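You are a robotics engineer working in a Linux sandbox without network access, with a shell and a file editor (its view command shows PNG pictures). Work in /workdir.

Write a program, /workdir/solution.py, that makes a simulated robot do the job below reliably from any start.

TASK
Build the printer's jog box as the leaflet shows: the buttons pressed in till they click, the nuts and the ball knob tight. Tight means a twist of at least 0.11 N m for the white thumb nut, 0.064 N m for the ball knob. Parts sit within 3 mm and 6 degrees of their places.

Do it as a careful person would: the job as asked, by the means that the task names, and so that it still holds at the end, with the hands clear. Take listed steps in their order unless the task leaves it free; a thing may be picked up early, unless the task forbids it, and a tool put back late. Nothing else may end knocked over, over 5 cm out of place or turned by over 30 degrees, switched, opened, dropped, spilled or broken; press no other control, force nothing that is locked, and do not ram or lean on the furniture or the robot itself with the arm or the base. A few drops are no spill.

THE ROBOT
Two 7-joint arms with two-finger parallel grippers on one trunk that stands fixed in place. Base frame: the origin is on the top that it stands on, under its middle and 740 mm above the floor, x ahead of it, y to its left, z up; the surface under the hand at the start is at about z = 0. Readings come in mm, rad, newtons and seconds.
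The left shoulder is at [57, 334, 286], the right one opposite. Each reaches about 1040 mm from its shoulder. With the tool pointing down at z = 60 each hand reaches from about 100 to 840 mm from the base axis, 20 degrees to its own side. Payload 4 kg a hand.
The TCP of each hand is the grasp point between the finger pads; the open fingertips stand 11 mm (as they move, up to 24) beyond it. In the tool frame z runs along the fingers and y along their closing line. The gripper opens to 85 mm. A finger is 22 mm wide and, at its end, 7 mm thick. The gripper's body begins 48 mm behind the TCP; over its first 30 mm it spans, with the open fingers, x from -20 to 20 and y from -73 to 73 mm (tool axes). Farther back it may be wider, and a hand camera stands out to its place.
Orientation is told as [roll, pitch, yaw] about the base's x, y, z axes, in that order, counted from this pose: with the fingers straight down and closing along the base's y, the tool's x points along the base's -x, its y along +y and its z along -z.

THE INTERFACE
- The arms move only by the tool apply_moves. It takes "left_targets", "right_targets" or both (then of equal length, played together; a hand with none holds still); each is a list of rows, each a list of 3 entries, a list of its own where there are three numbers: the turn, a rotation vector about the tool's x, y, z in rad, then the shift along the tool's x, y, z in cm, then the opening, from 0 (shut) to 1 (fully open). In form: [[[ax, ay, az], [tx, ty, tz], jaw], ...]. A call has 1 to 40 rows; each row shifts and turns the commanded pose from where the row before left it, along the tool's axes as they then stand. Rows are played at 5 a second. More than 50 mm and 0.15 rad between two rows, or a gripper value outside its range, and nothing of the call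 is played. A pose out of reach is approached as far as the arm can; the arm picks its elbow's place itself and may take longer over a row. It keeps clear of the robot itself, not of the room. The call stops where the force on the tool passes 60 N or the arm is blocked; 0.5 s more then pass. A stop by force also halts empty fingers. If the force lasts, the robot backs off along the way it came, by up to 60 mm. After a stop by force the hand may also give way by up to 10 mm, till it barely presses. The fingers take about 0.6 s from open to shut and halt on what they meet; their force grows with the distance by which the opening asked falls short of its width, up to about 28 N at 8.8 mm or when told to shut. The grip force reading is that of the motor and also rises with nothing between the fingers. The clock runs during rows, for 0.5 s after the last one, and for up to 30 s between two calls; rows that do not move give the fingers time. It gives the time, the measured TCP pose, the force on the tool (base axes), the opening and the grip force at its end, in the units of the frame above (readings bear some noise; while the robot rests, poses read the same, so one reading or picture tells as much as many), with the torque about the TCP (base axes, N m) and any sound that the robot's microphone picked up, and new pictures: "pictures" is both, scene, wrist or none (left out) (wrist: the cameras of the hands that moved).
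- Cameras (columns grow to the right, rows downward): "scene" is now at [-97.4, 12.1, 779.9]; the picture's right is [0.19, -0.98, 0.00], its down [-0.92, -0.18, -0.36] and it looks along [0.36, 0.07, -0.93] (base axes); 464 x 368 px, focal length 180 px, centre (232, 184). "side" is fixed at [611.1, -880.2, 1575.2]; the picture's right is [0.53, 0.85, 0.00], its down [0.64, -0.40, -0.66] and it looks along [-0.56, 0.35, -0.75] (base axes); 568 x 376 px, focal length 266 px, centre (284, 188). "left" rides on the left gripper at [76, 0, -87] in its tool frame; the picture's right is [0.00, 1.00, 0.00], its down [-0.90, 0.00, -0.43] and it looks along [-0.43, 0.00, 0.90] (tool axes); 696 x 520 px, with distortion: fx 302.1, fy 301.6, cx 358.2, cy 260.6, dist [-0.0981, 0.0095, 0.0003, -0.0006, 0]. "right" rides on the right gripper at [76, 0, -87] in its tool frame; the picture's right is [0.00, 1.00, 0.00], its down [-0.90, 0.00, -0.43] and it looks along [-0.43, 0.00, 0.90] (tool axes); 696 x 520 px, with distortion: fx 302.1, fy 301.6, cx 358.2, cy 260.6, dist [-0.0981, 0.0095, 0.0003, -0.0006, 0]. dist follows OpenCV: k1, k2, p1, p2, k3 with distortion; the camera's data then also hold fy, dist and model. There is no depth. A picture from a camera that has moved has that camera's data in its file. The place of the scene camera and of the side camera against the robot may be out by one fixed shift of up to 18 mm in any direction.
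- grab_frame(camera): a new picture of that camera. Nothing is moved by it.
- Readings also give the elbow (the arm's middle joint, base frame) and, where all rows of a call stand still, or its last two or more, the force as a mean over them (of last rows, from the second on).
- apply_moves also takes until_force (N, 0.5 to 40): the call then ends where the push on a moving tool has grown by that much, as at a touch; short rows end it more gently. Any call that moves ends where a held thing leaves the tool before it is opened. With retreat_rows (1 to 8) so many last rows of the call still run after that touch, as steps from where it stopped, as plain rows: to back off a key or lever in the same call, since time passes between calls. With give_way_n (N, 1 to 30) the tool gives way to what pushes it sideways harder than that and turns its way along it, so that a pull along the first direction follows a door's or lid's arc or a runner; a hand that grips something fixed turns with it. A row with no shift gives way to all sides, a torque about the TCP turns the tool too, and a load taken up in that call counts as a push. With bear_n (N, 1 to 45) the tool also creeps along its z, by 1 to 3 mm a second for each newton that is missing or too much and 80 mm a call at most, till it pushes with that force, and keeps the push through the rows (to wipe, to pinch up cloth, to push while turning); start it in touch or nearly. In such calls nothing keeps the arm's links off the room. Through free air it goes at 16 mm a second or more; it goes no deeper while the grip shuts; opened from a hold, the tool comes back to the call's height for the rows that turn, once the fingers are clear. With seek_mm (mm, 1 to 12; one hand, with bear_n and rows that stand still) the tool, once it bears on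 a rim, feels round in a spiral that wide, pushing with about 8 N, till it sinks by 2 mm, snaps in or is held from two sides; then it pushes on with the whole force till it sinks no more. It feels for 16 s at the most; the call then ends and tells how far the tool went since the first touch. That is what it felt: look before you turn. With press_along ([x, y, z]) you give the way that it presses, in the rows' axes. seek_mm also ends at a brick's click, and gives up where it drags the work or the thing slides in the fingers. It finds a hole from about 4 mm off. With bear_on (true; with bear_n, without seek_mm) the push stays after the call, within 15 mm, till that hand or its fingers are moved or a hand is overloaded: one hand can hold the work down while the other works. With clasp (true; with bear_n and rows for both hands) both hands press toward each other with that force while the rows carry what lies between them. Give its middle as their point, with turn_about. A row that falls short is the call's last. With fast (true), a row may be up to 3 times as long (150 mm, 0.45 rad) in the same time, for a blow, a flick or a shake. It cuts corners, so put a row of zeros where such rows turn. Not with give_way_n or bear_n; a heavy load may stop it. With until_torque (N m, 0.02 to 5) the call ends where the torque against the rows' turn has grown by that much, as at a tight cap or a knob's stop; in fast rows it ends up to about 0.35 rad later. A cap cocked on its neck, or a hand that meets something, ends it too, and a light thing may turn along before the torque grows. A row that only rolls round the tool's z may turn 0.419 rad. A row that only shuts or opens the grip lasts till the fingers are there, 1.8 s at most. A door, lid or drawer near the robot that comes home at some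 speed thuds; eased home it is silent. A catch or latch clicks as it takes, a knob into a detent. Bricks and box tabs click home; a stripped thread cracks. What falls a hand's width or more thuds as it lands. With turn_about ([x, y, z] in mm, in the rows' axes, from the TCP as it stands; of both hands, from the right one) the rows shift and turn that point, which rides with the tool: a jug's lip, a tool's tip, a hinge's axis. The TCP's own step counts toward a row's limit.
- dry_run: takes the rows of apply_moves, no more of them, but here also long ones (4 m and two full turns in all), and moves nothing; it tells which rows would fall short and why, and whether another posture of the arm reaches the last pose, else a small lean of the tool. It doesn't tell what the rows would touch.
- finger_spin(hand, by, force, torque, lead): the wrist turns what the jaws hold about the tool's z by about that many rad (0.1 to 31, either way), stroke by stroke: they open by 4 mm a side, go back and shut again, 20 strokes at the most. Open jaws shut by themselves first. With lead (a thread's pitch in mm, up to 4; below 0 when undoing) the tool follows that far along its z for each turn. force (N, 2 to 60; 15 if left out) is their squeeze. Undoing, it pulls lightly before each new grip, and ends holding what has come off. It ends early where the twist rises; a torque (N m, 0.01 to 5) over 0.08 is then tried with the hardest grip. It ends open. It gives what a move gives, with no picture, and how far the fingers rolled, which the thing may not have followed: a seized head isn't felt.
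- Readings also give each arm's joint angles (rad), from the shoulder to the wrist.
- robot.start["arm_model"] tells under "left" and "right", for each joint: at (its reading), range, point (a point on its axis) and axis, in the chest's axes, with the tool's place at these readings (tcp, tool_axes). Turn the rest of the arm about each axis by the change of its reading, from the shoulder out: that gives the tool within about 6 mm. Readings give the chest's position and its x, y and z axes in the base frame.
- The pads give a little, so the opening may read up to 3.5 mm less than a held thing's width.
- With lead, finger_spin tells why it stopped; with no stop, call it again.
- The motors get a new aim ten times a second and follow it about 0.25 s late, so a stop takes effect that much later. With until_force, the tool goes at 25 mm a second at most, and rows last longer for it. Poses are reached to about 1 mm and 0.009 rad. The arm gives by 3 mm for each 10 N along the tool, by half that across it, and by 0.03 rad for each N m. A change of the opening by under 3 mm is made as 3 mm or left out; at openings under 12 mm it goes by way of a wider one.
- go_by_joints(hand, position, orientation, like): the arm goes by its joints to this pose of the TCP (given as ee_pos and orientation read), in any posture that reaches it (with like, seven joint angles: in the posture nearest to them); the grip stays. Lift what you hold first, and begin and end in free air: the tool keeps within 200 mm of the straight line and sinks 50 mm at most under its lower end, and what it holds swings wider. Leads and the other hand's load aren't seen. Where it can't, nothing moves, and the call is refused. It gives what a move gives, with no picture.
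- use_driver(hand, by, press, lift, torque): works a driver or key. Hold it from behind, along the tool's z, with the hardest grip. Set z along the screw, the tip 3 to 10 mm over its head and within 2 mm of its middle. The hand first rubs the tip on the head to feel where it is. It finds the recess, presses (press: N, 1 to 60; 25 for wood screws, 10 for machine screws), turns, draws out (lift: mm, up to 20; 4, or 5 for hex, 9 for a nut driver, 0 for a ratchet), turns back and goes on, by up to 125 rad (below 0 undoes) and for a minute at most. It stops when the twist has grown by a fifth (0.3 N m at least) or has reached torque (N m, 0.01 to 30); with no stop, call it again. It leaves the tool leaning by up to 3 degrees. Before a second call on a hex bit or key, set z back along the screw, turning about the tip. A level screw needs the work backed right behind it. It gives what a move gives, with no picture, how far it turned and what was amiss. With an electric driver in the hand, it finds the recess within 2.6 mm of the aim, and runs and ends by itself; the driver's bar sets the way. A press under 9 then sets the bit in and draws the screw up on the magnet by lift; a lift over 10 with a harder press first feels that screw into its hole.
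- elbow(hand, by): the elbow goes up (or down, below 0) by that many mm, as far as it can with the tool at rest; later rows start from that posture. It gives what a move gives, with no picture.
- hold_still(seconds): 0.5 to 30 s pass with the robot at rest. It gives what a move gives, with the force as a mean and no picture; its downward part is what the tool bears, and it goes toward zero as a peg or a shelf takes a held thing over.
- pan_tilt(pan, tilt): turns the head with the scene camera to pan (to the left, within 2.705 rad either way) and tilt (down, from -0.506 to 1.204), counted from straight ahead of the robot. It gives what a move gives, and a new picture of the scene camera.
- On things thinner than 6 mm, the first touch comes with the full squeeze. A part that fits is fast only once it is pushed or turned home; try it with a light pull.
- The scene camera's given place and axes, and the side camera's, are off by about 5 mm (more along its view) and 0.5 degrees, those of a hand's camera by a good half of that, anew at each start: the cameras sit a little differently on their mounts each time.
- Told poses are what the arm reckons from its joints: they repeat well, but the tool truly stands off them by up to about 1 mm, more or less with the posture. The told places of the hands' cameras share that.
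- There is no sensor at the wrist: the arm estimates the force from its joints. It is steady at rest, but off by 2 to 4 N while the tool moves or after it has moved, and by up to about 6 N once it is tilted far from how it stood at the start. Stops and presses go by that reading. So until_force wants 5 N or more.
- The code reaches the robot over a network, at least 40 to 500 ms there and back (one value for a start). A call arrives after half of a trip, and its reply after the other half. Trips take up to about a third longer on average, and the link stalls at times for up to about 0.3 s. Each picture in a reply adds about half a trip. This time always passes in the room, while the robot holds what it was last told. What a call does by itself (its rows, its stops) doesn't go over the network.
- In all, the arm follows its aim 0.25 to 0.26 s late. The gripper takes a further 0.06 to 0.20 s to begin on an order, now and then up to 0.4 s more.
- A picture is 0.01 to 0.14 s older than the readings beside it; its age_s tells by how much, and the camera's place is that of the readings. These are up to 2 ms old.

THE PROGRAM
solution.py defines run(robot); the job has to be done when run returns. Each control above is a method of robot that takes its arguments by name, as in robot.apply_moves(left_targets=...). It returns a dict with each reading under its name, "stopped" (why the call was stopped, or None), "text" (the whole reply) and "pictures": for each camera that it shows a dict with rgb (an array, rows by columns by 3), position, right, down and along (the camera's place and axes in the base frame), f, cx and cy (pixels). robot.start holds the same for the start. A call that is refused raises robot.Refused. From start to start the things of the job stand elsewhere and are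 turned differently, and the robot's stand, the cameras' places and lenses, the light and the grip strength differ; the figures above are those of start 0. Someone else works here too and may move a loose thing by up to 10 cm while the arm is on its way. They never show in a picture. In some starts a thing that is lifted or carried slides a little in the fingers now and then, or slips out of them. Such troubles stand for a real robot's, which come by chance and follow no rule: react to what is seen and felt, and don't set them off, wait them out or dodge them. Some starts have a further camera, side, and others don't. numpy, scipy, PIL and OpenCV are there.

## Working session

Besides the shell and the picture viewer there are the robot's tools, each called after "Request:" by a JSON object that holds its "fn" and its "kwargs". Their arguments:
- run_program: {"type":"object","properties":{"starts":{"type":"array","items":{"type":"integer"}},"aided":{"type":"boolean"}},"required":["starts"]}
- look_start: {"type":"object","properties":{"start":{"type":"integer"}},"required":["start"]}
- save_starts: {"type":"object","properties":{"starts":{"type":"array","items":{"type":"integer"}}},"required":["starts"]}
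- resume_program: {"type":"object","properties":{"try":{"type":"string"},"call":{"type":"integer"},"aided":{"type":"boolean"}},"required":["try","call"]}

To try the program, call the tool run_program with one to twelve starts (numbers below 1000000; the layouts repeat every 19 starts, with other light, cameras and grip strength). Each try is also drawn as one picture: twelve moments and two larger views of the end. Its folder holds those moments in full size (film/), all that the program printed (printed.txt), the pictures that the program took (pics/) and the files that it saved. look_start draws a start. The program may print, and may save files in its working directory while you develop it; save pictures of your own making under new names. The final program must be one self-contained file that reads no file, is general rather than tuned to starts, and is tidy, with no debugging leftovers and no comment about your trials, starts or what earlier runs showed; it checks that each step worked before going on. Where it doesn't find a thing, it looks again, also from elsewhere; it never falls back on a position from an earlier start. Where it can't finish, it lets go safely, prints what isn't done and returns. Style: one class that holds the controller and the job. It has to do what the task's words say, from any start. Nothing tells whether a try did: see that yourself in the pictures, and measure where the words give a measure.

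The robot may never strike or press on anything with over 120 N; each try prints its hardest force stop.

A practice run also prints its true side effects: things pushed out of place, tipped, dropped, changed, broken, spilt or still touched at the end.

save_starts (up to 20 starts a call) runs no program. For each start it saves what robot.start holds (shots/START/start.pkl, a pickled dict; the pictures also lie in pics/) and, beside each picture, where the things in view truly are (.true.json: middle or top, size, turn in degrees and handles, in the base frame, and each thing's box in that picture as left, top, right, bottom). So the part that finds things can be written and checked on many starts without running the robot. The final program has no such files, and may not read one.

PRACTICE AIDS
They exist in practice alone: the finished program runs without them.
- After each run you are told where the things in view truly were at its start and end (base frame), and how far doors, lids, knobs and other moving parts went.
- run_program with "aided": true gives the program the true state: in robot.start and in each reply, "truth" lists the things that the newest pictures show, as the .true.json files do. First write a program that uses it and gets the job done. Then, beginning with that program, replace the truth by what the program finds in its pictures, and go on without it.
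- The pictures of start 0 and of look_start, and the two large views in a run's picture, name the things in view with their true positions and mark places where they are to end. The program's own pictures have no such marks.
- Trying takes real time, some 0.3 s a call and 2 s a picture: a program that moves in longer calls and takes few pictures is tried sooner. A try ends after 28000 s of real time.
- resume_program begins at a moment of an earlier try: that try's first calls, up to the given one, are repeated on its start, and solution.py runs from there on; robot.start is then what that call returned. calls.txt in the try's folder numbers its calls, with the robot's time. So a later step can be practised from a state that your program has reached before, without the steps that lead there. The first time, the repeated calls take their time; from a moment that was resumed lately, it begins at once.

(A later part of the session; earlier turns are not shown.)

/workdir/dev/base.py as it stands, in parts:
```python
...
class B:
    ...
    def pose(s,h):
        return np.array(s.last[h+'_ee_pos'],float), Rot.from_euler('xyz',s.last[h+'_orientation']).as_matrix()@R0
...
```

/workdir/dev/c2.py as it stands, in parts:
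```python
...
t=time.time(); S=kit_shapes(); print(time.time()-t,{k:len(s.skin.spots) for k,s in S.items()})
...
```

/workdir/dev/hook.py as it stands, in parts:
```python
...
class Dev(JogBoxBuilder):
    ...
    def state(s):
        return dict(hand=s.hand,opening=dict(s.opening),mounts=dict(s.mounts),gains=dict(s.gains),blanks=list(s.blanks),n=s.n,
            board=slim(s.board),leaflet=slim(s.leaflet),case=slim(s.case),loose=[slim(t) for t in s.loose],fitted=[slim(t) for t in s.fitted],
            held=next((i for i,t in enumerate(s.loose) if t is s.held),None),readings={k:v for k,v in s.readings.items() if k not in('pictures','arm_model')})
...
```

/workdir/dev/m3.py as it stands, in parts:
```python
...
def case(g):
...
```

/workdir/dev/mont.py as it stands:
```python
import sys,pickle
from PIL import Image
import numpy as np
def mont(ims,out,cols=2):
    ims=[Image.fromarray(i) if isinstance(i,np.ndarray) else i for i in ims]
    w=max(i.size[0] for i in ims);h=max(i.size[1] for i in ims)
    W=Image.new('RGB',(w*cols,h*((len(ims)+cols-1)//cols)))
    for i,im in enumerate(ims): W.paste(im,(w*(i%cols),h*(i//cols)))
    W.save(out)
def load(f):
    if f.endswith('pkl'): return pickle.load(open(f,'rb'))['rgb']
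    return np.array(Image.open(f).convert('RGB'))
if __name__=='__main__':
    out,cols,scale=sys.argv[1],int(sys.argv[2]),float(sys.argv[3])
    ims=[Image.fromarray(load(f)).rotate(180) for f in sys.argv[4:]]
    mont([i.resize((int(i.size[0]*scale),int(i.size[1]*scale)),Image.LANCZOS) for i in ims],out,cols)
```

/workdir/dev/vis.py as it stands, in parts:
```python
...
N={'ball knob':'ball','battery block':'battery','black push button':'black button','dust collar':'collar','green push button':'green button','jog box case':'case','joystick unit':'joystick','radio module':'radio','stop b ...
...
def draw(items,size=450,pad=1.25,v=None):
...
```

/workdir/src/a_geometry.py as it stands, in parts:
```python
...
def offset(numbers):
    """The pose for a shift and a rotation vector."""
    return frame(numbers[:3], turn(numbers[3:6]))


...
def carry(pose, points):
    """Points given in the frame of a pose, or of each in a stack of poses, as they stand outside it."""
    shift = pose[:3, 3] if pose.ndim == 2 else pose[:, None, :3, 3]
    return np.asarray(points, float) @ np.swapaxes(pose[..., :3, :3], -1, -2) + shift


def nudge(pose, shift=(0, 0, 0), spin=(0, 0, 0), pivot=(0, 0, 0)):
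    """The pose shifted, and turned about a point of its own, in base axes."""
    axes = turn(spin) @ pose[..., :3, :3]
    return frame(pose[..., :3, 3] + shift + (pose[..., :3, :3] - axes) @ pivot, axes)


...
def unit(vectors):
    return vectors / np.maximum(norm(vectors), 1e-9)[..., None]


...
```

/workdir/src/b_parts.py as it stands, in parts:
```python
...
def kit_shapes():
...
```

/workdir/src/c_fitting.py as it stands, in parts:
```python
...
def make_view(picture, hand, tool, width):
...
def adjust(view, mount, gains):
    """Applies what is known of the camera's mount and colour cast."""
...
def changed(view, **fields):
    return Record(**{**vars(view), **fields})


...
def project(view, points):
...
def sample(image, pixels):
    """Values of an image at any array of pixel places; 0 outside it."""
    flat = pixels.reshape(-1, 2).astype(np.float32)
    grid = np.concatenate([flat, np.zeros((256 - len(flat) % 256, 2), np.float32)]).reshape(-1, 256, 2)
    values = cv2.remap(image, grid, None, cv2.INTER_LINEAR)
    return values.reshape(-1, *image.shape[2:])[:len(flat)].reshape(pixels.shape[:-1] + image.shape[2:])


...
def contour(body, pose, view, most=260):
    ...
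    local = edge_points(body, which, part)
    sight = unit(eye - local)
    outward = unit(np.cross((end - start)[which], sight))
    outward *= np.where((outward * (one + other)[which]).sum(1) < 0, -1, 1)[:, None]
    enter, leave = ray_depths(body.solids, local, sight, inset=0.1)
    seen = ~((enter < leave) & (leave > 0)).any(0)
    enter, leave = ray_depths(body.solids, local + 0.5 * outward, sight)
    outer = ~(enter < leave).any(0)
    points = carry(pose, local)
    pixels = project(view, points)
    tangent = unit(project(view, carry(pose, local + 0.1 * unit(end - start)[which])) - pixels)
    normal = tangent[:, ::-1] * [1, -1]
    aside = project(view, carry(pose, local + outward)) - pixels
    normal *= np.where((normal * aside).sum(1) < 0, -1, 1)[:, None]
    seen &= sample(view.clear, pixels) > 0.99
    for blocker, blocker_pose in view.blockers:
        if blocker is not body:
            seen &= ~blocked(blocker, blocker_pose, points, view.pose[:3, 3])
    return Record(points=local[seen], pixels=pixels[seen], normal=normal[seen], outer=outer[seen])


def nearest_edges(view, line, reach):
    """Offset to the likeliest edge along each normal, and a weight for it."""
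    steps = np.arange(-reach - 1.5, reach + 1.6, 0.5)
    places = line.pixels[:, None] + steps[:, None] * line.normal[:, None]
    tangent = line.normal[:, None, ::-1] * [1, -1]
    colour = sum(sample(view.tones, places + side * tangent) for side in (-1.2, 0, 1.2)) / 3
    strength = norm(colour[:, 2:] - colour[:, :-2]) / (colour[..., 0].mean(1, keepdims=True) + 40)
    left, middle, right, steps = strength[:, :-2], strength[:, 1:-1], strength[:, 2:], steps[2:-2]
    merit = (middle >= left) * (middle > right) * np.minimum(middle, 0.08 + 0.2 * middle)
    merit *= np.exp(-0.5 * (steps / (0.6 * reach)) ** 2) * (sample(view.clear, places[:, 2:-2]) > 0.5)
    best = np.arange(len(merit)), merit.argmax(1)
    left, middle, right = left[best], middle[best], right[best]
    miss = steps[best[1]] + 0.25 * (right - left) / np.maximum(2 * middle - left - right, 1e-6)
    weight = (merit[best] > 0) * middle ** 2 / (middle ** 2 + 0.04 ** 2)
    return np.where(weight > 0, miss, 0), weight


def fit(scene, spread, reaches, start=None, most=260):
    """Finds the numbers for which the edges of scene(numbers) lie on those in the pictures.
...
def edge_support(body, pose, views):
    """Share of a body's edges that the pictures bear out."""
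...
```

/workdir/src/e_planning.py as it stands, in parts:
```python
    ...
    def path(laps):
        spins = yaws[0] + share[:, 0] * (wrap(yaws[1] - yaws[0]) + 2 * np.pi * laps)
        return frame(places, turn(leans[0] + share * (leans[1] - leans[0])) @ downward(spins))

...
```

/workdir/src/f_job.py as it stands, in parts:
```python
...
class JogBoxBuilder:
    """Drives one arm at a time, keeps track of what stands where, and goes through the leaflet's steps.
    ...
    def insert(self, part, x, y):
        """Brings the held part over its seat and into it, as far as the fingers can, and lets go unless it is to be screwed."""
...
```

```bash
cd /workdir; ls runs/008_start7/pics | sed -n 9,14p; cat > dev/replay.py <<'E'
from vis import *
import json
from PIL import Image
S=kit_shapes()
def rec(run,n): return pickle.load(open(f'/workdir/runs/{run}/v{n:04d}.pkl','rb'))
def numbers(run): return [int(f[-8:-4]) for f in sorted(glob.glob(f'/workdir/runs/{run}/v*.pkl'))]
def final(run): return rec(run,numbers(run)[-1])['state']
def view(run,n,mount=None):
    d=rec(run,n); base=f'/workdir/runs/{run}/pics/{n:03d}_{d["hand"]}'
    p=json.load(open(base+'.json')); p['rgb']=np.array(Image.open(base+'.png').convert('RGB'))
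    v=make_view(p,d['hand'],d['tool'],d['width']); st=final(run)
    adjust(v,st['mounts'][v.hand] if mount is None else mount,st['gains'][v.hand]); v.truth=d['truth']; v.state=d['state']; v.n=n
    return v
def job(state):
    J=JogBoxBuilder.__new__(JogBoxBuilder); J.shapes=S
    mk=lambda t:t and Record(body=S[t['kind']],**t)
    for k in('hand','opening','mounts','gains','blanks','readings'): setattr(J,k,state[k])
    for k in('board','leaflet','case'): setattr(J,k,mk(state[k]))
    J.loose=[mk(t) for t in state['loose']]; J.fitted=[mk(t) for t in state['fitted']]; J.held=None if state['held'] is None else J.loose[state['held']]
    return J
def truth(v,kind): return [t for t in v.truth if N.get(t['name'])==kind]
def crop(v,P,size=300,pad=1.4):
    P=project(v,P); c=(P.min(0)+P.max(0))/2; k=size/((P.max(0)-P.min(0)).max()*pad)
    return cv2.warpAffine(v.rgb,np.array([[-k,0,size/2+k*c[0]],[0,-k,size/2+k*c[1]]]),(size,size),flags=cv2.INTER_CUBIC)
def pair(body,pose,v,size=300): return [crop(v,carry(pose,body.corners),size),draw([(body,pose,v)],size,1.4)]
E
cat > /tmp/t.py <<'E'
import sys; sys.path.insert(0,'/workdir/dev')
from replay import *
run='008_start3'
vs=[view(run,n) for n in (31,34,37,40)]; J=job(final(run)); print(J.case.pose[:3,3], truth(vs[0],'case'))
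mont([draw([(S['case'],J.case.pose,v)],800,1.1) for v in vs],'/tmp/a.png',2)
E
rm -f /tmp/a.png; python /tmp/t.py
```

```text
006_left.json
006_left.png
010_left.json
010_left.png
013_left.json
013_left.pngTraceback (most recent call last):
  File "/tmp/t.py", line 4, in <module>
    vs=[view(run,n) for n in (31,34,37,40)]; J=job(final(run)); print(J.case.pose[:3,3], truth(vs[0],'case'))
        ~~~~^^^^^^^
  File "/workdir/dev/replay.py", line 10, in view
    p=json.load(open(base+'.json')); p['rgb']=np.array(Image.open(base+'.png').convert('RGB'))
                ~~~~^^^^^^^^^^^^^^
FileNotFoundError: [Errno 2] No such file or directory: '/workdir/runs/008_start3/pics/034_right.json'
```

```bash
cd /workdir; python - <<'E'
p='dev/replay.py'; s=open(p).read()
s=s.replace('''base=f'/workdir/runs/{run}/pics/{n:03d}_{d["hand"]}'
''','''base=sorted([f[:-5] for f in glob.glob(f'/workdir/runs/{run}/pics/*.json') if '/000_' not in f and '.true' not in f],key=lambda f:int(os.path.basename(f).split('_')[0]))[numbers(run).index(n)-len(numbers(run))]
''')
open(p,'w').write(s)
E
ls runs/008_start3/pics/*.png | wc -l; ls runs/008_start3/v*pkl | wc -l; rm -f /tmp/a.png; python /tmp/t.py
```

```text
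96
92
[339.49116261   1.72124708   8.        ] [{'name': 'jog box case', 'centre': [340.0, 0.0, 36.0], 'size': [220.0, 130.0, 57.0], 'yaw': -90.0, 'tilt': 0, 'foot_top_z': [8.0, 65.0]}]
```

View /tmp/a.png

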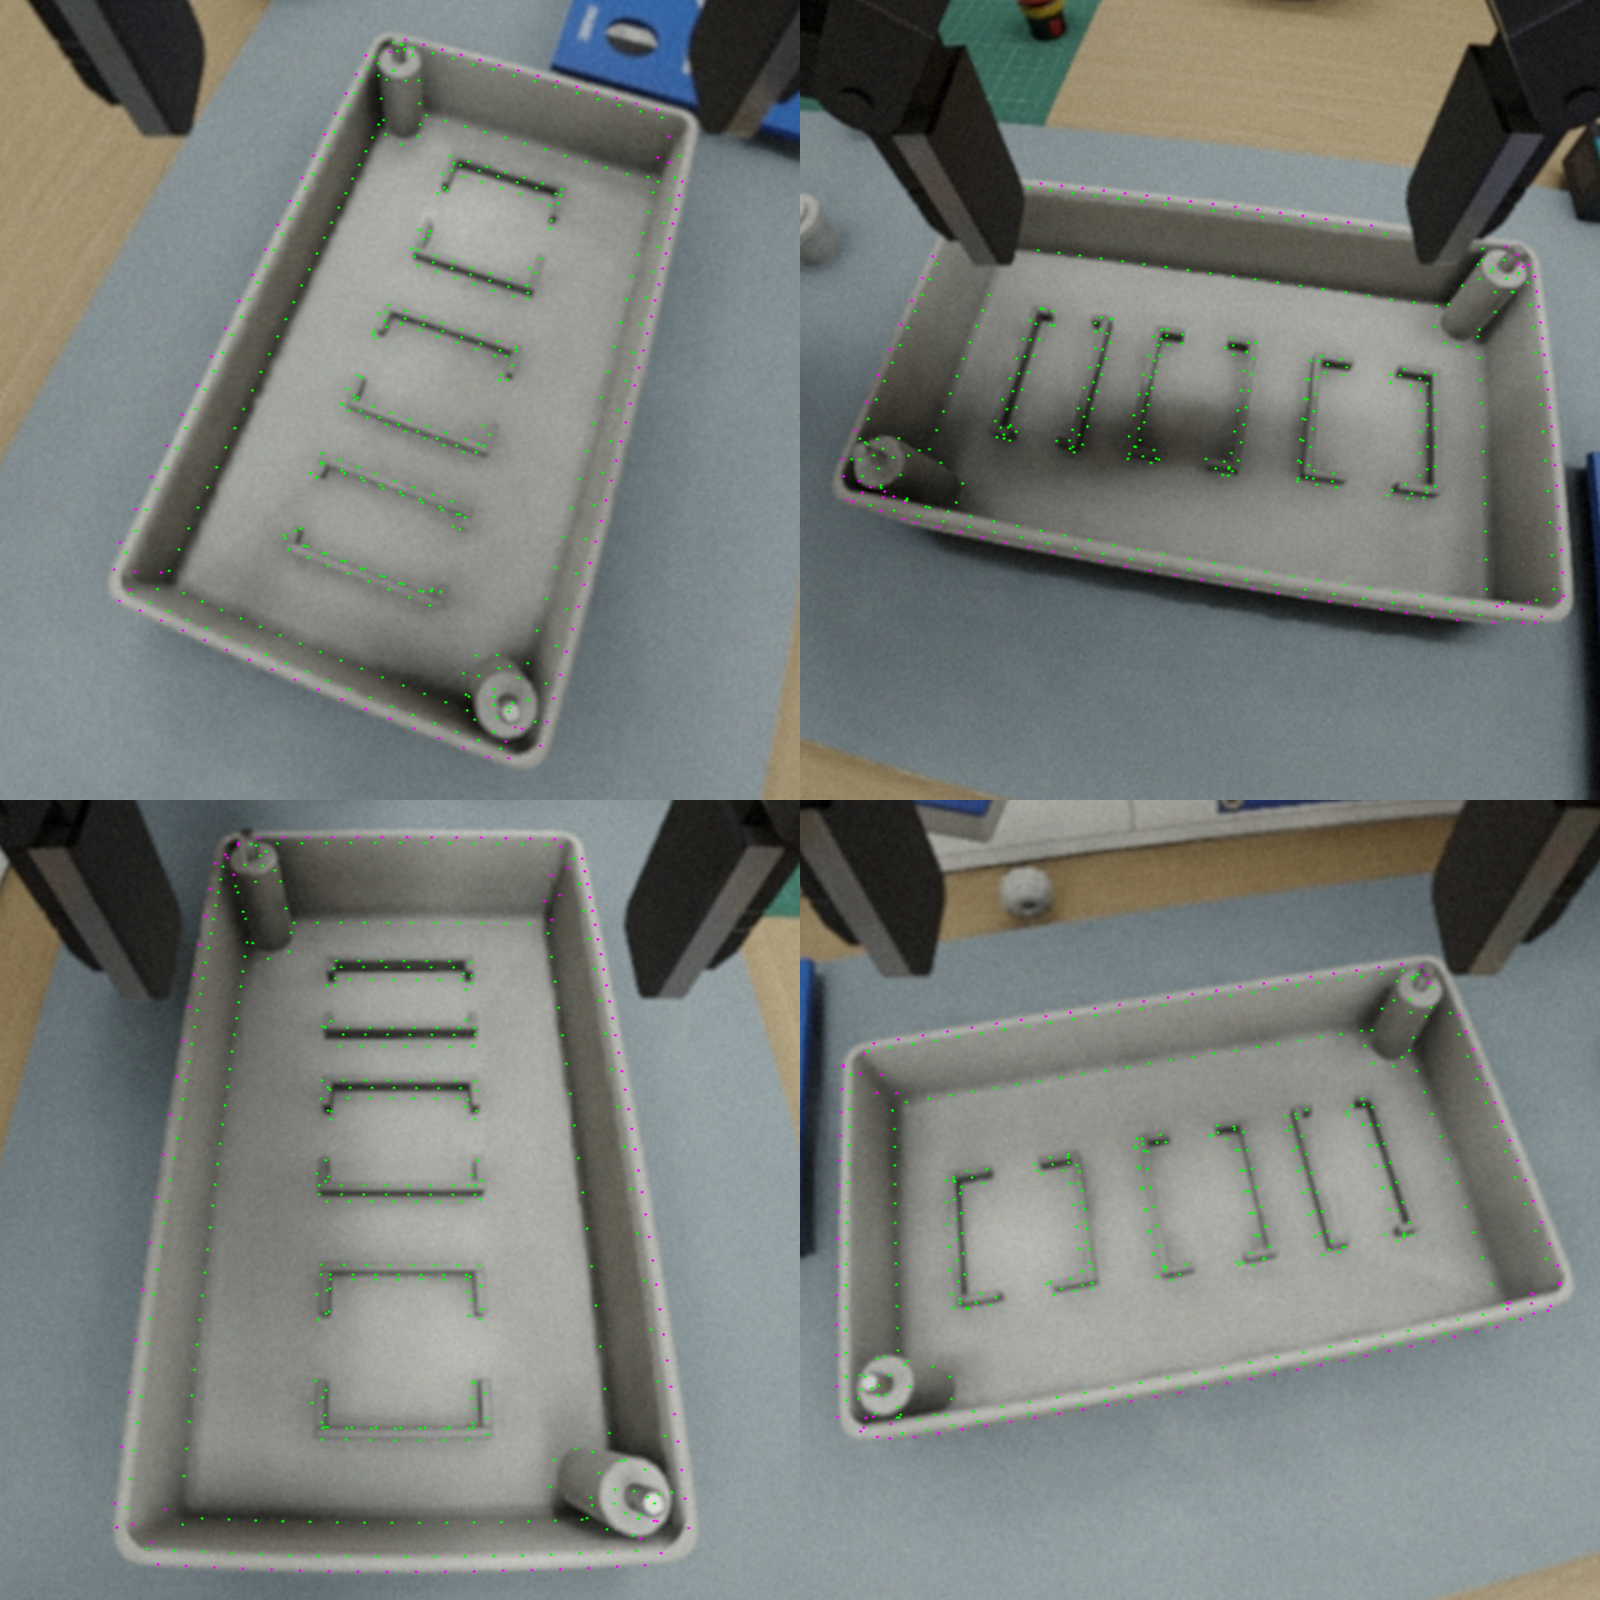

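```bash
cd /workdir; python - <<'E'
p='src/c_fitting.py'; s=open(p).read()
s=s.replace('''    points = carry(pose, local)
    pixels = project(view, points)
''','''    first, second = (normals[which] @ pose[2, :3] for normals in (one, other))
    both = (front[0] & front[1])[which]
    outward = np.where(both[:, None], unit(np.cross(sight, (end - start)[which])), outward)
    brighter = np.where(both, (first - second) * np.sign(((one - other)[which] * outward).sum(1)),
                        1 - np.where(front[0][which], first, second))
    points = carry(pose, local)
    pixels = project(view, points)
''')
s=s.replace('''    return Record(points=local[seen], pixels=pixels[seen], normal=normal[seen], outer=outer[seen])
''','''    return Record(points=local[seen], pixels=pixels[seen], normal=normal[seen], outer=outer[seen],
                  brighter=(np.round(brighter) * ~outer)[seen], paints=set(body.skin.paints) & set(view.shares))
''')
s=s.replace('''    merit *= np.exp(-0.5 * (steps / (0.6 * reach)) ** 2)''','''    if POL[0] and len(line.paints) == 1:
        merit *= np.where(line.brighter[:, None] * (colour[:, 3:-1, 0] - colour[:, 1:-3, 0]) < 0, POL[0], 1)
    if POL[1]:
        paint = sum(sample(view.shares[name], places) / 255 for name in line.paints)
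        merit *= np.where(line.outer[:, None], np.clip(POL[1] + 2 * (paint[:, :-4] - paint[:, 4:]), 0.1, 1), 1)
    merit *= np.exp(-0.5 * (steps / (0.6 * reach)) ** 2)''')
s+='\nPOL=[0.2,0.3]\n'
open(p,'w').write(s)
E
cat > /tmp/t.py <<'E'
import sys; sys.path.insert(0,'/workdir/dev')
from replay import *
import vis
for run in ['008_start3','008_start6','008_start7','008_start12']:
  for ns in ((31,34,37,40),(45,48,51,54)):
    vs=[view(run,n,np.zeros(6)) for n in ns]; P=vs[0].state['case']['pose']; tc=truth(vs[0],'case')[0]['centre']
    for pol in ([0,0],[.2,0],[0,.3],[.2,.3]):
        vis.POL[:]=pol
        def scene(n):
            pose=nudge(P,n[6:9]*[1,1,0],n[8]*Z)
            return [(S['case'],pose,changed(v,pose=v.told@offset(n))) for v in vs]
        n=fit(scene,[3,3,4,.005,.005,.005,4,4,.03],(14,10,7,5,3,2,2),most=600); it=scene(n); vis.POL[:]=0,0
        print(run[4:],vs[0].hand[0],pol,np.round(n[:3],1),np.round(n[3:6]*1e3,1),'case',np.round(it[0][1][:2,3]-tc[:2],1),'sup %.2f'%edge_support(S['case'],it[0][1],[i[2] for i in it]))
E
python /tmp/t.py
```

```text
start3 r [0, 0] [1.4 0.6 0.9] [ 1.7 -0.5 -0.1] case [1.1 1.3] sup 0.36
start3 r [0.2, 0] [ 1.8 -0.5  3.2] [2.8 2.9 1.3] case [-0.2  1.2] sup 0.47
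start3 r [0, 0.3] [ 1.8 -0.5  3.2] [2.8 2.8 1.3] case [-0.2  1.2] sup 0.47
start3 r [0.2, 0.3] [ 1.8 -0.5  3.2] [2.8 2.8 1.3] case [-0.2  1.2] sup 0.47
start3 l [0, 0] [ 1.4  1.6 -0.4] [-1.8  1.2  0.1] case [-0.5  1.7] sup 0.51
start3 l [0.2, 0] [ 1.3  1.6 -0.4] [-1.9  1.3  0.1] case [-0.5  1.7] sup 0.51
start3 l [0, 0.3] [ 1.3  1.6 -0.4] [-1.8  1.2  0.1] case [-0.5  1.7] sup 0.51
start3 l [0.2, 0.3] [ 1.3  1.6 -0.4] [-1.8  1.3  0.1] case [-0.5  1.7] sup 0.51
start6 r [0, 0] [ 0.7  1.7 -1.8] [-1.7  0.3  0.2] case [ 0.1 -0. ] sup 0.52
start6 r [0.2, 0] [ 0.7  1.6 -1.8] [-1.9  0.3  0.2] case [ 0.1 -0. ] sup 0.52
start6 r [0, 0.3] [ 0.7  1.7 -1.8] [-1.7  0.3  0.2] case [ 0.1 -0. ] sup 0.52
start6 r [0.2, 0.3] [ 0.8  1.6 -1.8] [-1.8  0.2  0.1] case [ 0.1 -0. ] sup 0.52
start6 l [0, 0] [ 2.9  1.2 -9.8] [-0.1 -3.8 -2.6] case [ 0.1 -0.5] sup 0.50
start6 l [0.2, 0] [ 2.9  1.2 -9.8] [ 0.  -3.6 -2.6] case [ 0.1 -0.5] sup 0.51
start6 l [0, 0.3] [ 2.9  1.2 -9.8] [ 0.  -3.7 -2.6] case [ 0.1 -0.5] sup 0.50
start6 l [0.2, 0.3] [ 2.9  1.2 -9.8] [-0.1 -3.8 -2.6] case [ 0.1 -0.5] sup 0.50
start7 r [0, 0] [ 1.   0.2 -7.1] [-4.6  0.4  0.6] case [-0.4 -0.2] sup 0.58
start7 r [0.2, 0] [ 1.   0.2 -7.1] [-4.6  0.4  0.6] case [-0.4 -0.2] sup 0.58
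start7 r [0, 0.3] [ 1.   0.3 -7.1] [-4.5  0.4  0.6] case [-0.4 -0.2] sup 0.58
start7 r [0.2, 0.3] [ 1.   0.3 -7.1] [-4.5  0.3  0.6] case [-0.4 -0.2] sup 0.58
start7 l [0, 0] [ 2.8 -0.3 -2.3] [1.  2.2 0.6] case [0.1 0.1] sup 0.58
start7 l [0.2, 0] [ 2.7 -0.3 -2.3] [1.  2.3 0.6] case [0.1 0.1] sup 0.58
start7 l [0, 0.3] [ 2.8 -0.3 -2.3] [1.  2.2 0.6] case [0.1 0.1] sup 0.58
start7 l [0.2, 0.3] [ 2.7 -0.3 -2.3] [1.  2.2 0.6] case [0.1 0.1] sup 0.58
start12 r [0, 0] [ 0.2  3.3 -3.2] [-3.   0.9  0.5] case [0.6 1.1] sup 0.59
start12 r [0.2, 0] [ 0.2  3.2 -3.2] [-3.1  0.8  0.4] case [0.6 1.1] sup 0.59
start12 r [0, 0.3] [ 0.2  3.3 -3.2] [-3.   0.9  0.5] case [0.6 1.1] sup 0.59
start12 r [0.2, 0.3] [ 0.2  3.2 -3.2] [-3.2  0.9  0.4] case [0.6 1.1] sup 0.58
start12 l [0, 0] [ 0.9  0.2 -4. ] [-2.  -1.2 -0.8] case [0.2 0.8] sup 0.54
start12 l [0.2, 0] [ 0.9  0.2 -4. ] [-2.  -1.1 -0.7] case [0.2 0.8] sup 0.54
start12 l [0, 0.3] [ 0.9  0.2 -4. ] [-2.  -1.1 -0.7] case [0.2 0.8] sup 0.54
start12 l [0.2, 0.3] [ 0.9  0.2 -4. ] [-1.9 -1.1 -0.7] case [0.2 0.8] sup 0.54
```

```bash
cd /workdir; ls; wc -l src/*.py dev/*.py
```

```text
dev
pics
runs
shots
solution.py
src
start0
   197 src/a_geometry.py
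   131 src/b_parts.py
   230 src/c_fitting.py
   119 src/d_finding.py
   172 src/e_planning.py
   579 src/f_job.py
    83 dev/base.py
    13 dev/build.py
    15 dev/c1.py
    34 dev/c2.py
    16 dev/c3.py
     8 dev/c4.py
    21 dev/d1.py
    33 dev/d2.py
    10 dev/d3.py
    14 dev/d4.py
    17 dev/e1.py
    44 dev/e2.py
    34 dev/e3.py
    36 dev/e4.py
    37 dev/e5.py
    17 dev/e6.py
    23 dev/f1.py
    97 dev/hook.py
    18 dev/m1.py
     4 dev/m2.py
    27 dev/m3.py
    20 dev/m4.py
    16 dev/mont.py
    25 dev/replay.py
    16 dev/v0.py
    43 dev/vis.py
  2149 total
```

```bash
cd /workdir; cat src/a_geometry.py src/b_parts.py
```

```text
"""Builds the printer's jog box with two arms and their hand cameras.

Lengths are in mm and angles in rad. A pose is a 4 x 4 matrix in the base frame.
"""
import itertools
from types import SimpleNamespace as Record

import cv2
import numpy as np
from scipy.spatial.transform import Rotation, Slerp

X, Y, Z = np.eye(3)
GOLDEN = (np.sqrt(5) - 1) / 2


# ---------------------------------------------------------------- poses

def frame(position=(0, 0, 0), axes=np.eye(3)):
    """A pose, or a stack of them."""
    pose = np.zeros(np.broadcast_shapes(np.shape(position)[:-1], np.shape(axes)[:-2]) + (4, 4))
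    pose[..., :3, :3], pose[..., :3, 3], pose[..., 3, 3] = axes, position, 1
    return pose


def turn(vector):
    return Rotation.from_rotvec(vector).as_matrix()


def offset(numbers):
    """The pose for a shift and a rotation vector."""
    return frame(numbers[:3], turn(numbers[3:6]))


def turn_between(before, after):
    """Rotation vector, in base axes, from one set of axes to another."""
    return Rotation.from_matrix(after[:3, :3] @ before[:3, :3].T).as_rotvec()


def carry(pose, points):
    """Points given in the frame of a pose, or of each in a stack of poses, as they stand outside it."""
    shift = pose[:3, 3] if pose.ndim == 2 else pose[:, None, :3, 3]
    return np.asarray(points, float) @ np.swapaxes(pose[..., :3, :3], -1, -2) + shift


def nudge(pose, shift=(0, 0, 0), spin=(0, 0, 0), pivot=(0, 0, 0)):
    """The pose shifted, and turned about a point of its own, in base axes."""
    axes = turn(spin) @ pose[..., :3, :3]
    return frame(pose[..., :3, 3] + shift + (pose[..., :3, :3] - axes) @ pivot, axes)


def invert(pose):
    return np.linalg.inv(pose)


def tilt(pose):
    return np.arccos(np.clip(pose[..., 2, 2], -1, 1))


def norm(vectors):
    return np.linalg.norm(vectors, axis=-1)


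def unit(vectors):
    return vectors / np.maximum(norm(vectors), 1e-9)[..., None]


def wrap(angle, period=2 * np.pi):
    return (angle + period / 2) % period - period / 2


def heading(vector):
    return np.arctan2(vector[1], vector[0])


def angle_between(a, b):
    return np.arccos(np.clip(unit(a) @ unit(b), -1, 1))


def swing(a, b):
    """Shortest rotation vector that takes direction a to direction b."""
    axis = np.cross(a, b)
    return unit(axis if norm(axis) > 1e-9 else np.cross(a, [0.6, 0.8, 0.1])) * angle_between(a, b)


# ---------------------------------------------------------------- shapes

def loft(rings, paint, at=(0, 0, 0), drawn=True):
    """A convex solid through stacked, anticlockwise rings of points."""
    rings = np.asarray(rings, float) + at
    ahead = np.roll(rings, -1, axis=1)
    sides = unit(np.cross(ahead[1:] - rings[:-1], rings[1:] - ahead[:-1]))
    cap = np.broadcast_to(Z, rings[:1].shape)
    faces = np.concatenate([-cap, sides, cap])
    edges = [np.concatenate([a.reshape(-1, 3), b.reshape(-1, 3)]) for a, b in (
        (rings, rings[:-1]), (ahead, rings[1:]),
        (faces[:-1], sides), (faces[1:], np.roll(sides, 1, axis=1)))]
    normals = np.concatenate([[-Z, Z], sides.reshape(-1, 3)])
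    anchors = np.concatenate([[rings[0, 0], rings[-1, 0]], rings[:-1].reshape(-1, 3)])
    middles = np.broadcast_to(rings.mean(1, keepdims=True), rings.shape)
    skin, skin_ahead = (np.concatenate([middles[:1], r, middles[-1:]]) for r in (rings, ahead))
    quads = np.stack([skin[:-1], skin_ahead[:-1], skin[1:], skin_ahead[1:], faces], 2).reshape(-1, 5, 3)
    return Record(edges=np.stack(edges, 1)[:len(edges[0]) * drawn], paint=paint,
                  planes=np.c_[normals, -(normals * anchors).sum(1)], corners=rings.reshape(-1, 3),
                  triangles=np.concatenate([quads[:, [0, 1, 2, 4]], quads[:, [3, 1, 2, 4]]]))


def circle(radius, z, count=32):
    angles = np.arange(count) * 2 * np.pi / count
    return np.c_[radius * np.cos(angles), radius * np.sin(angles), np.full(count, z)]


def oblong(half_x, half_y, z, radius=0.0):
    if not radius:
        return np.array([[half_x, half_y, z], [-half_x, half_y, z], [-half_x, -half_y, z], [half_x, -half_y, z]])
    angles = (np.arange(4)[:, None] + np.linspace(0, 1, 4)) * np.pi / 2
    arcs = radius * np.stack([np.cos(angles), np.sin(angles), 0 * angles], -1)
    return (oblong(half_x - radius, half_y - radius, z)[:, None] + arcs).reshape(-1, 3)


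def lathe(profile, paint, at=(0, 0, 0), count=32):
    return loft([circle(radius, z, count) for radius, z in profile], paint, at)


def block(half_x, half_y, low, high, paint, at=(0, 0, 0), drawn=True):
    return loft([oblong(half_x, half_y, low), oblong(half_x, half_y, high)], paint, at, drawn)


def pillow(half_x, half_y, low, high, radius, paint, at=(0, 0, 0)):
    """A block with all its edges rounded."""
    steps = [(radius * (1 - np.sin(a)), radius * (1 - np.cos(a))) for a in np.linspace(0.2, np.pi / 2, 4)]
    levels = [(d, low + h) for d, h in steps] + [(d, high - h) for d, h in steps[::-1]]
    return loft([oblong(half_x - d, half_y - d, z, radius - d) for d, z in levels], paint, at)


def mark(ring, at=(0, 0, 0), facing=Z):
    """A closed line on a flat face."""
    ring = ring + at
    normal = np.broadcast_to(facing, ring.shape)
    return np.stack([ring, np.roll(ring, -1, axis=0), normal, normal], 1)


def directions(count):
    """Unit vectors spread evenly over the sphere."""
    z, around = np.linspace(1, -1, count), np.arange(count) * GOLDEN * 2 * np.pi
    return np.c_[np.sqrt(1 - z * z) * np.cos(around), np.sqrt(1 - z * z) * np.sin(around), z]


SIGHTS = directions(80)


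def scatter(solids, count):
    """Spots spread evenly over the solids, with their normals and paints, and the area of each."""
    triangles = np.concatenate([solid.triangles for solid in solids])
    paints = np.concatenate([[solid.paint] * len(solid.triangles) for solid in solids])
    corner, one, other, normal = triangles.transpose(1, 0, 2)
    area = norm(np.cross(one - corner, other - corner)) / 2
    share = (np.arange(count) + 0.5) * area.sum() / count
    which = np.searchsorted(np.cumsum(area), share)
    out = np.sqrt((np.cumsum(area)[which] - share) / area[which])[:, None]
    across = (np.arange(count) * GOLDEN % 1)[:, None]
    spots = corner[which] * (1 - out) + out * (one[which] * across + other[which] * (1 - across))
    return spots, normal[which], paints[which], area.sum() / count


def surface(solids, count):
    """Spots on the outside of the solids, with the area that each shows from every direction."""
    spots, normals, paints, area = scatter(solids, count)
    shown = []
    for way in SIGHTS:
        enter, leave = ray_depths(solids, spots + 0.2 * normals, np.broadcast_to(way, spots.shape))
        shown.append(~((enter < leave) & (leave > 0)).any(0))
    used = (np.array(shown) & (SIGHTS @ normals.T > 0)).any(0)
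    return Record(spots=spots[used], normals=normals[used], paints=paints[used],
                  shown=np.array(shown)[:, used] * area)


def shape(solids, marks=(), spots=600):
    """Edges are stored as rows of: start, end, and the normals of the two faces that meet there."""
    edges = np.concatenate([solid.edges for solid in solids] + list(marks))
    bend = (edges[:, 2] * edges[:, 3]).sum(1)
    painted = np.arange(len(edges)) >= len(edges) - sum(map(len, marks))
    corners = np.concatenate([solid.corners for solid in solids])
    middle = (corners.min(0) + corners.max(0)) / 2
    return Record(solids=solids, edges=edges, sharp=(bend < 0.75) | painted, corners=corners,
                  middle=middle, radius=norm(corners - middle).max(), skin=surface(solids, spots))


def ray_depths(solids, starts, ways, inset=0.0):
    """For each solid and ray, where the ray enters and leaves it; it misses if it leaves first."""
    enter, leave = [], []
    for solid in solids:
        height = starts @ solid.planes[:, :3].T + solid.planes[:, 3] + inset
        slope = ways @ solid.planes[:, :3].T
        cross = -height / np.where(abs(slope) < 1e-9, 1e-9, slope)
        enter.append(np.where(slope < -1e-9, cross, -np.inf).max(1))
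        leave.append(np.where(slope >= -1e-9, cross, np.inf).min(1))
    return np.array(enter), np.array(leave)


# ---------------------------------------------------------------- the kit
# Each thing's origin is the middle of its underside. The case and the panel are long along y.

BOARD_TOP, REST_TOP = 8.0, 20.0
CASE_FLOOR, RIB_TOP, CASE_RIM, PANEL_TOP, STUD_TOP = 4.0, 12.0, 46.0, 51.0, 57.0
BAYS = {'radio': (-64, 24, 13), 'battery': (-8, 23, 17), 'joystick': (60, 21, 21)}
STUDS = [(51, -96), (-51, 96)]
HOLES = [('white button', -34, 0), ('green button', -34, -41), ('yellow button', -34, -82),
         ('black button', 14, -41), ('black button', 14, -82), ('stop button', 14, 2)]


def case_solids():
    solids = [block(64, 109, 0, CASE_FLOOR - 0.1, 'white', drawn=False)]
    for side in (-1, 1):
        solids += [block(1.5, 103, CASE_FLOOR, CASE_RIM, 'white', (side * 63.5, 0, 0)),
                   block(58, 1.5, CASE_FLOOR, CASE_RIM, 'white', (0, side * 108.5, 0))]
        for y, half_x, half_y in BAYS.values():
            solids.append(block(half_x + 3.7, 1.5, CASE_FLOOR, RIB_TOP, 'white', (0, y + side * (half_y + 2.2), 0)))
            solids += [block(1.5, (half_y - 8.3) / 2, CASE_FLOOR, RIB_TOP, 'white',
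                             (side * (half_x + 2.2), y + end * (half_y + 9.7) / 2, 0)) for end in (-1, 1)]
    solids += [lathe([(8, CASE_FLOOR), (8, CASE_RIM)], 'white', (x, y, 0), 20) for x, y in STUDS]
    return solids + stud_solids()


def stud_solids():
    return [lathe([(3, CASE_RIM), (3, STUD_TOP - 1), (2, STUD_TOP)], 'metal', (x, y, 0), 12) for x, y in STUDS]


def panel_shape():
    holes = [(x, y, 12.3) for _, x, y in HOLES] + [(x, y, 3.3) for x, y in STUDS] + [(0, BAYS['joystick'][0], 10)]
    return shape([block(65, 110, 0, 5, 'blue'), block(7.2, 29, 5, 25, 'blue', (57, 0, 0))],
                 [mark(circle(radius, 5), (x, y, 0)) for x, y, radius in holes])


def joystick_shape():
    tabs = [block(2 + 5 * abs(y), 2 + 5 * abs(x), 28, 29, 'cyan', (18.5 * x, 18.5 * y, 0))
            for x, y in ((1, 0), (-1, 0), (0, 1), (0, -1))]
    return shape([block(21, 21, 0, 28, 'black'), lathe([(16, 28), (16, 34)], 'black'),
                  lathe([(4.5, 34), (4.5, 72)], 'metal', count=16),
                  lathe([(3, 72), (3, 78)], 'metal', count=16)] + tabs)


def battery_shape():
    return shape([pillow(23, 8.5, 0, 17, 5, 'teal', (0, side * 8.5, 0)) for side in (-1, 1)]
                 + [block(7, 17.05, -0.05, 17.05, 'white', drawn=False)])


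def radio_shape():
    return shape([block(24, 13, 0, 9, 'black'), block(24.03, 13.03, 8, 9.05, 'red', drawn=False),
                  block(10, 8.75, 9, 13, 'metal')]
                 + [lathe([(2.9, 9), (2.9, 14.5)], 'blue', (side * 17, 0, 0), 12) for side in (-1, 1)])


def nut_shape():
    return shape([lathe([(8, 0), (9, 3)], 'white'), lathe([(11.7, 3), (11.7, 13.6)], 'white'),
                  loft([circle(6, 13), circle(6, 14.2)], 'brass', drawn=False)],
                 [mark(circle(6, 14.2)), mark(circle(3.3, 13.6)), mark(circle(3.3, 0), facing=-Z)])


def ball_shape():
    return shape([lathe([(16.8 * np.cos(a), 14.5 + 16.8 * np.sin(a)) for a in np.linspace(-1.04, 1.45, 16)], 'orange')])


def collar_shape():
    return shape([lathe([(16, 0), (16, 8), (8, 12)], 'black')], [mark(circle(5, 12))])


def button_shape(paint):
    return shape([lathe([(11.6, 0), (11.6, 18.5)], paint), lathe([(14, 18.5), (14, 23.3)], paint),
                  lathe([(10, 23.3), (10, 27), (5, 28.5)], paint)])


def stop_shape():
    return shape([lathe([(11.6, 0), (11.6, 29)], 'black'), lathe([(14, 18.5), (14, 23.3)], 'yellow'),
                  lathe([(15.4, 29), (15.4, 37.5), (8, 40.5)], 'red')])


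def board_shape():
    """The parts board, with the two rests for the panel and its peg."""
    rests = [block(47, 4, BOARD_TOP, REST_TOP, 'white', (67, y, 0), drawn=False) for y in (175, 325)]
    peg = loft([circle(4, BOARD_TOP, 8), circle(4, REST_TOP, 8)], 'white', (43, -320, 0), drawn=False)
    return shape([block(145, 370, 0, BOARD_TOP, 'board'), peg] + rests, spots=1500)


def leaflet_shape():
    """The easel: a sheet that leans back from its foot, which is the origin."""
    rings = [oblong(half, 210, z) + (185 - half) * X for half, z in ((92.5, 0), (0.5, 265))]
    return shape([loft(rings, 'print')], spots=1500)


def kit_shapes():
    shapes = {'board': board_shape(), 'leaflet': leaflet_shape(),
              'case': shape(case_solids(), spots=1200), 'panel': panel_shape(), 'joystick': joystick_shape(),
              'battery': battery_shape(), 'radio': radio_shape(), 'nut': nut_shape(), 'ball': ball_shape(),
              'collar': collar_shape(), 'stop button': stop_shape()}
    shapes.update({paint + ' button': button_shape(paint) for paint in ('white', 'green', 'yellow', 'black')})
    return shapes


# ---------------------------------------------------------------- the hand

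OPEN = 85.0
EYE = np.array([76.0, 0, -87])


def fingertip(width):
    """How far the fingertips stand beyond the TCP at an opening."""
    return np.interp(width, [12, 25, 40, 55, 70, 85], [24.3, 24, 22.4, 20, 15.9, 10.8])


def finger_solids(width):
    tip, gap = fingertip(width), width / 2
    sections = [(19.5, 6, 64 + width / 16, -80), (19.5, gap + 1, gap + 32, tip - 58), (15, gap + 1, gap + 30, tip - 46),
                (11, gap, gap + 14, tip - 36), (11, gap, gap + 7, tip)]
    solids = [block(37, 43, -140, -64, 'black')]
    for side in (-1, 1):
        rings = [oblong(half, (outer - inner) / 2, z) + side * (outer + inner) / 2 * Y
                 for half, inner, outer, z in sections]
        solids += [loft(pair, 'black') for pair in zip(rings, rings[1:])]
    return solids


def hand_probes(*widths):
    """Points all over the hand at these openings, in the tool frame, with a margin round its bulk."""
    bulk = [block(64, 50, -176, -66, 'black', (41, 0, 0)), block(20, 46, -116, -74, 'black', (-40, 0, 0)),
            lathe([(52, -360), (52, -140)], 'white', count=12)]
    fingers = [finger_solids(width) for width in widths]
    return np.concatenate([scatter(bulk, 700)[0]] + [scatter(solids, 700)[0] for solids in fingers]
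                          + [solid.corners for solid in sum(fingers, bulk)])
```

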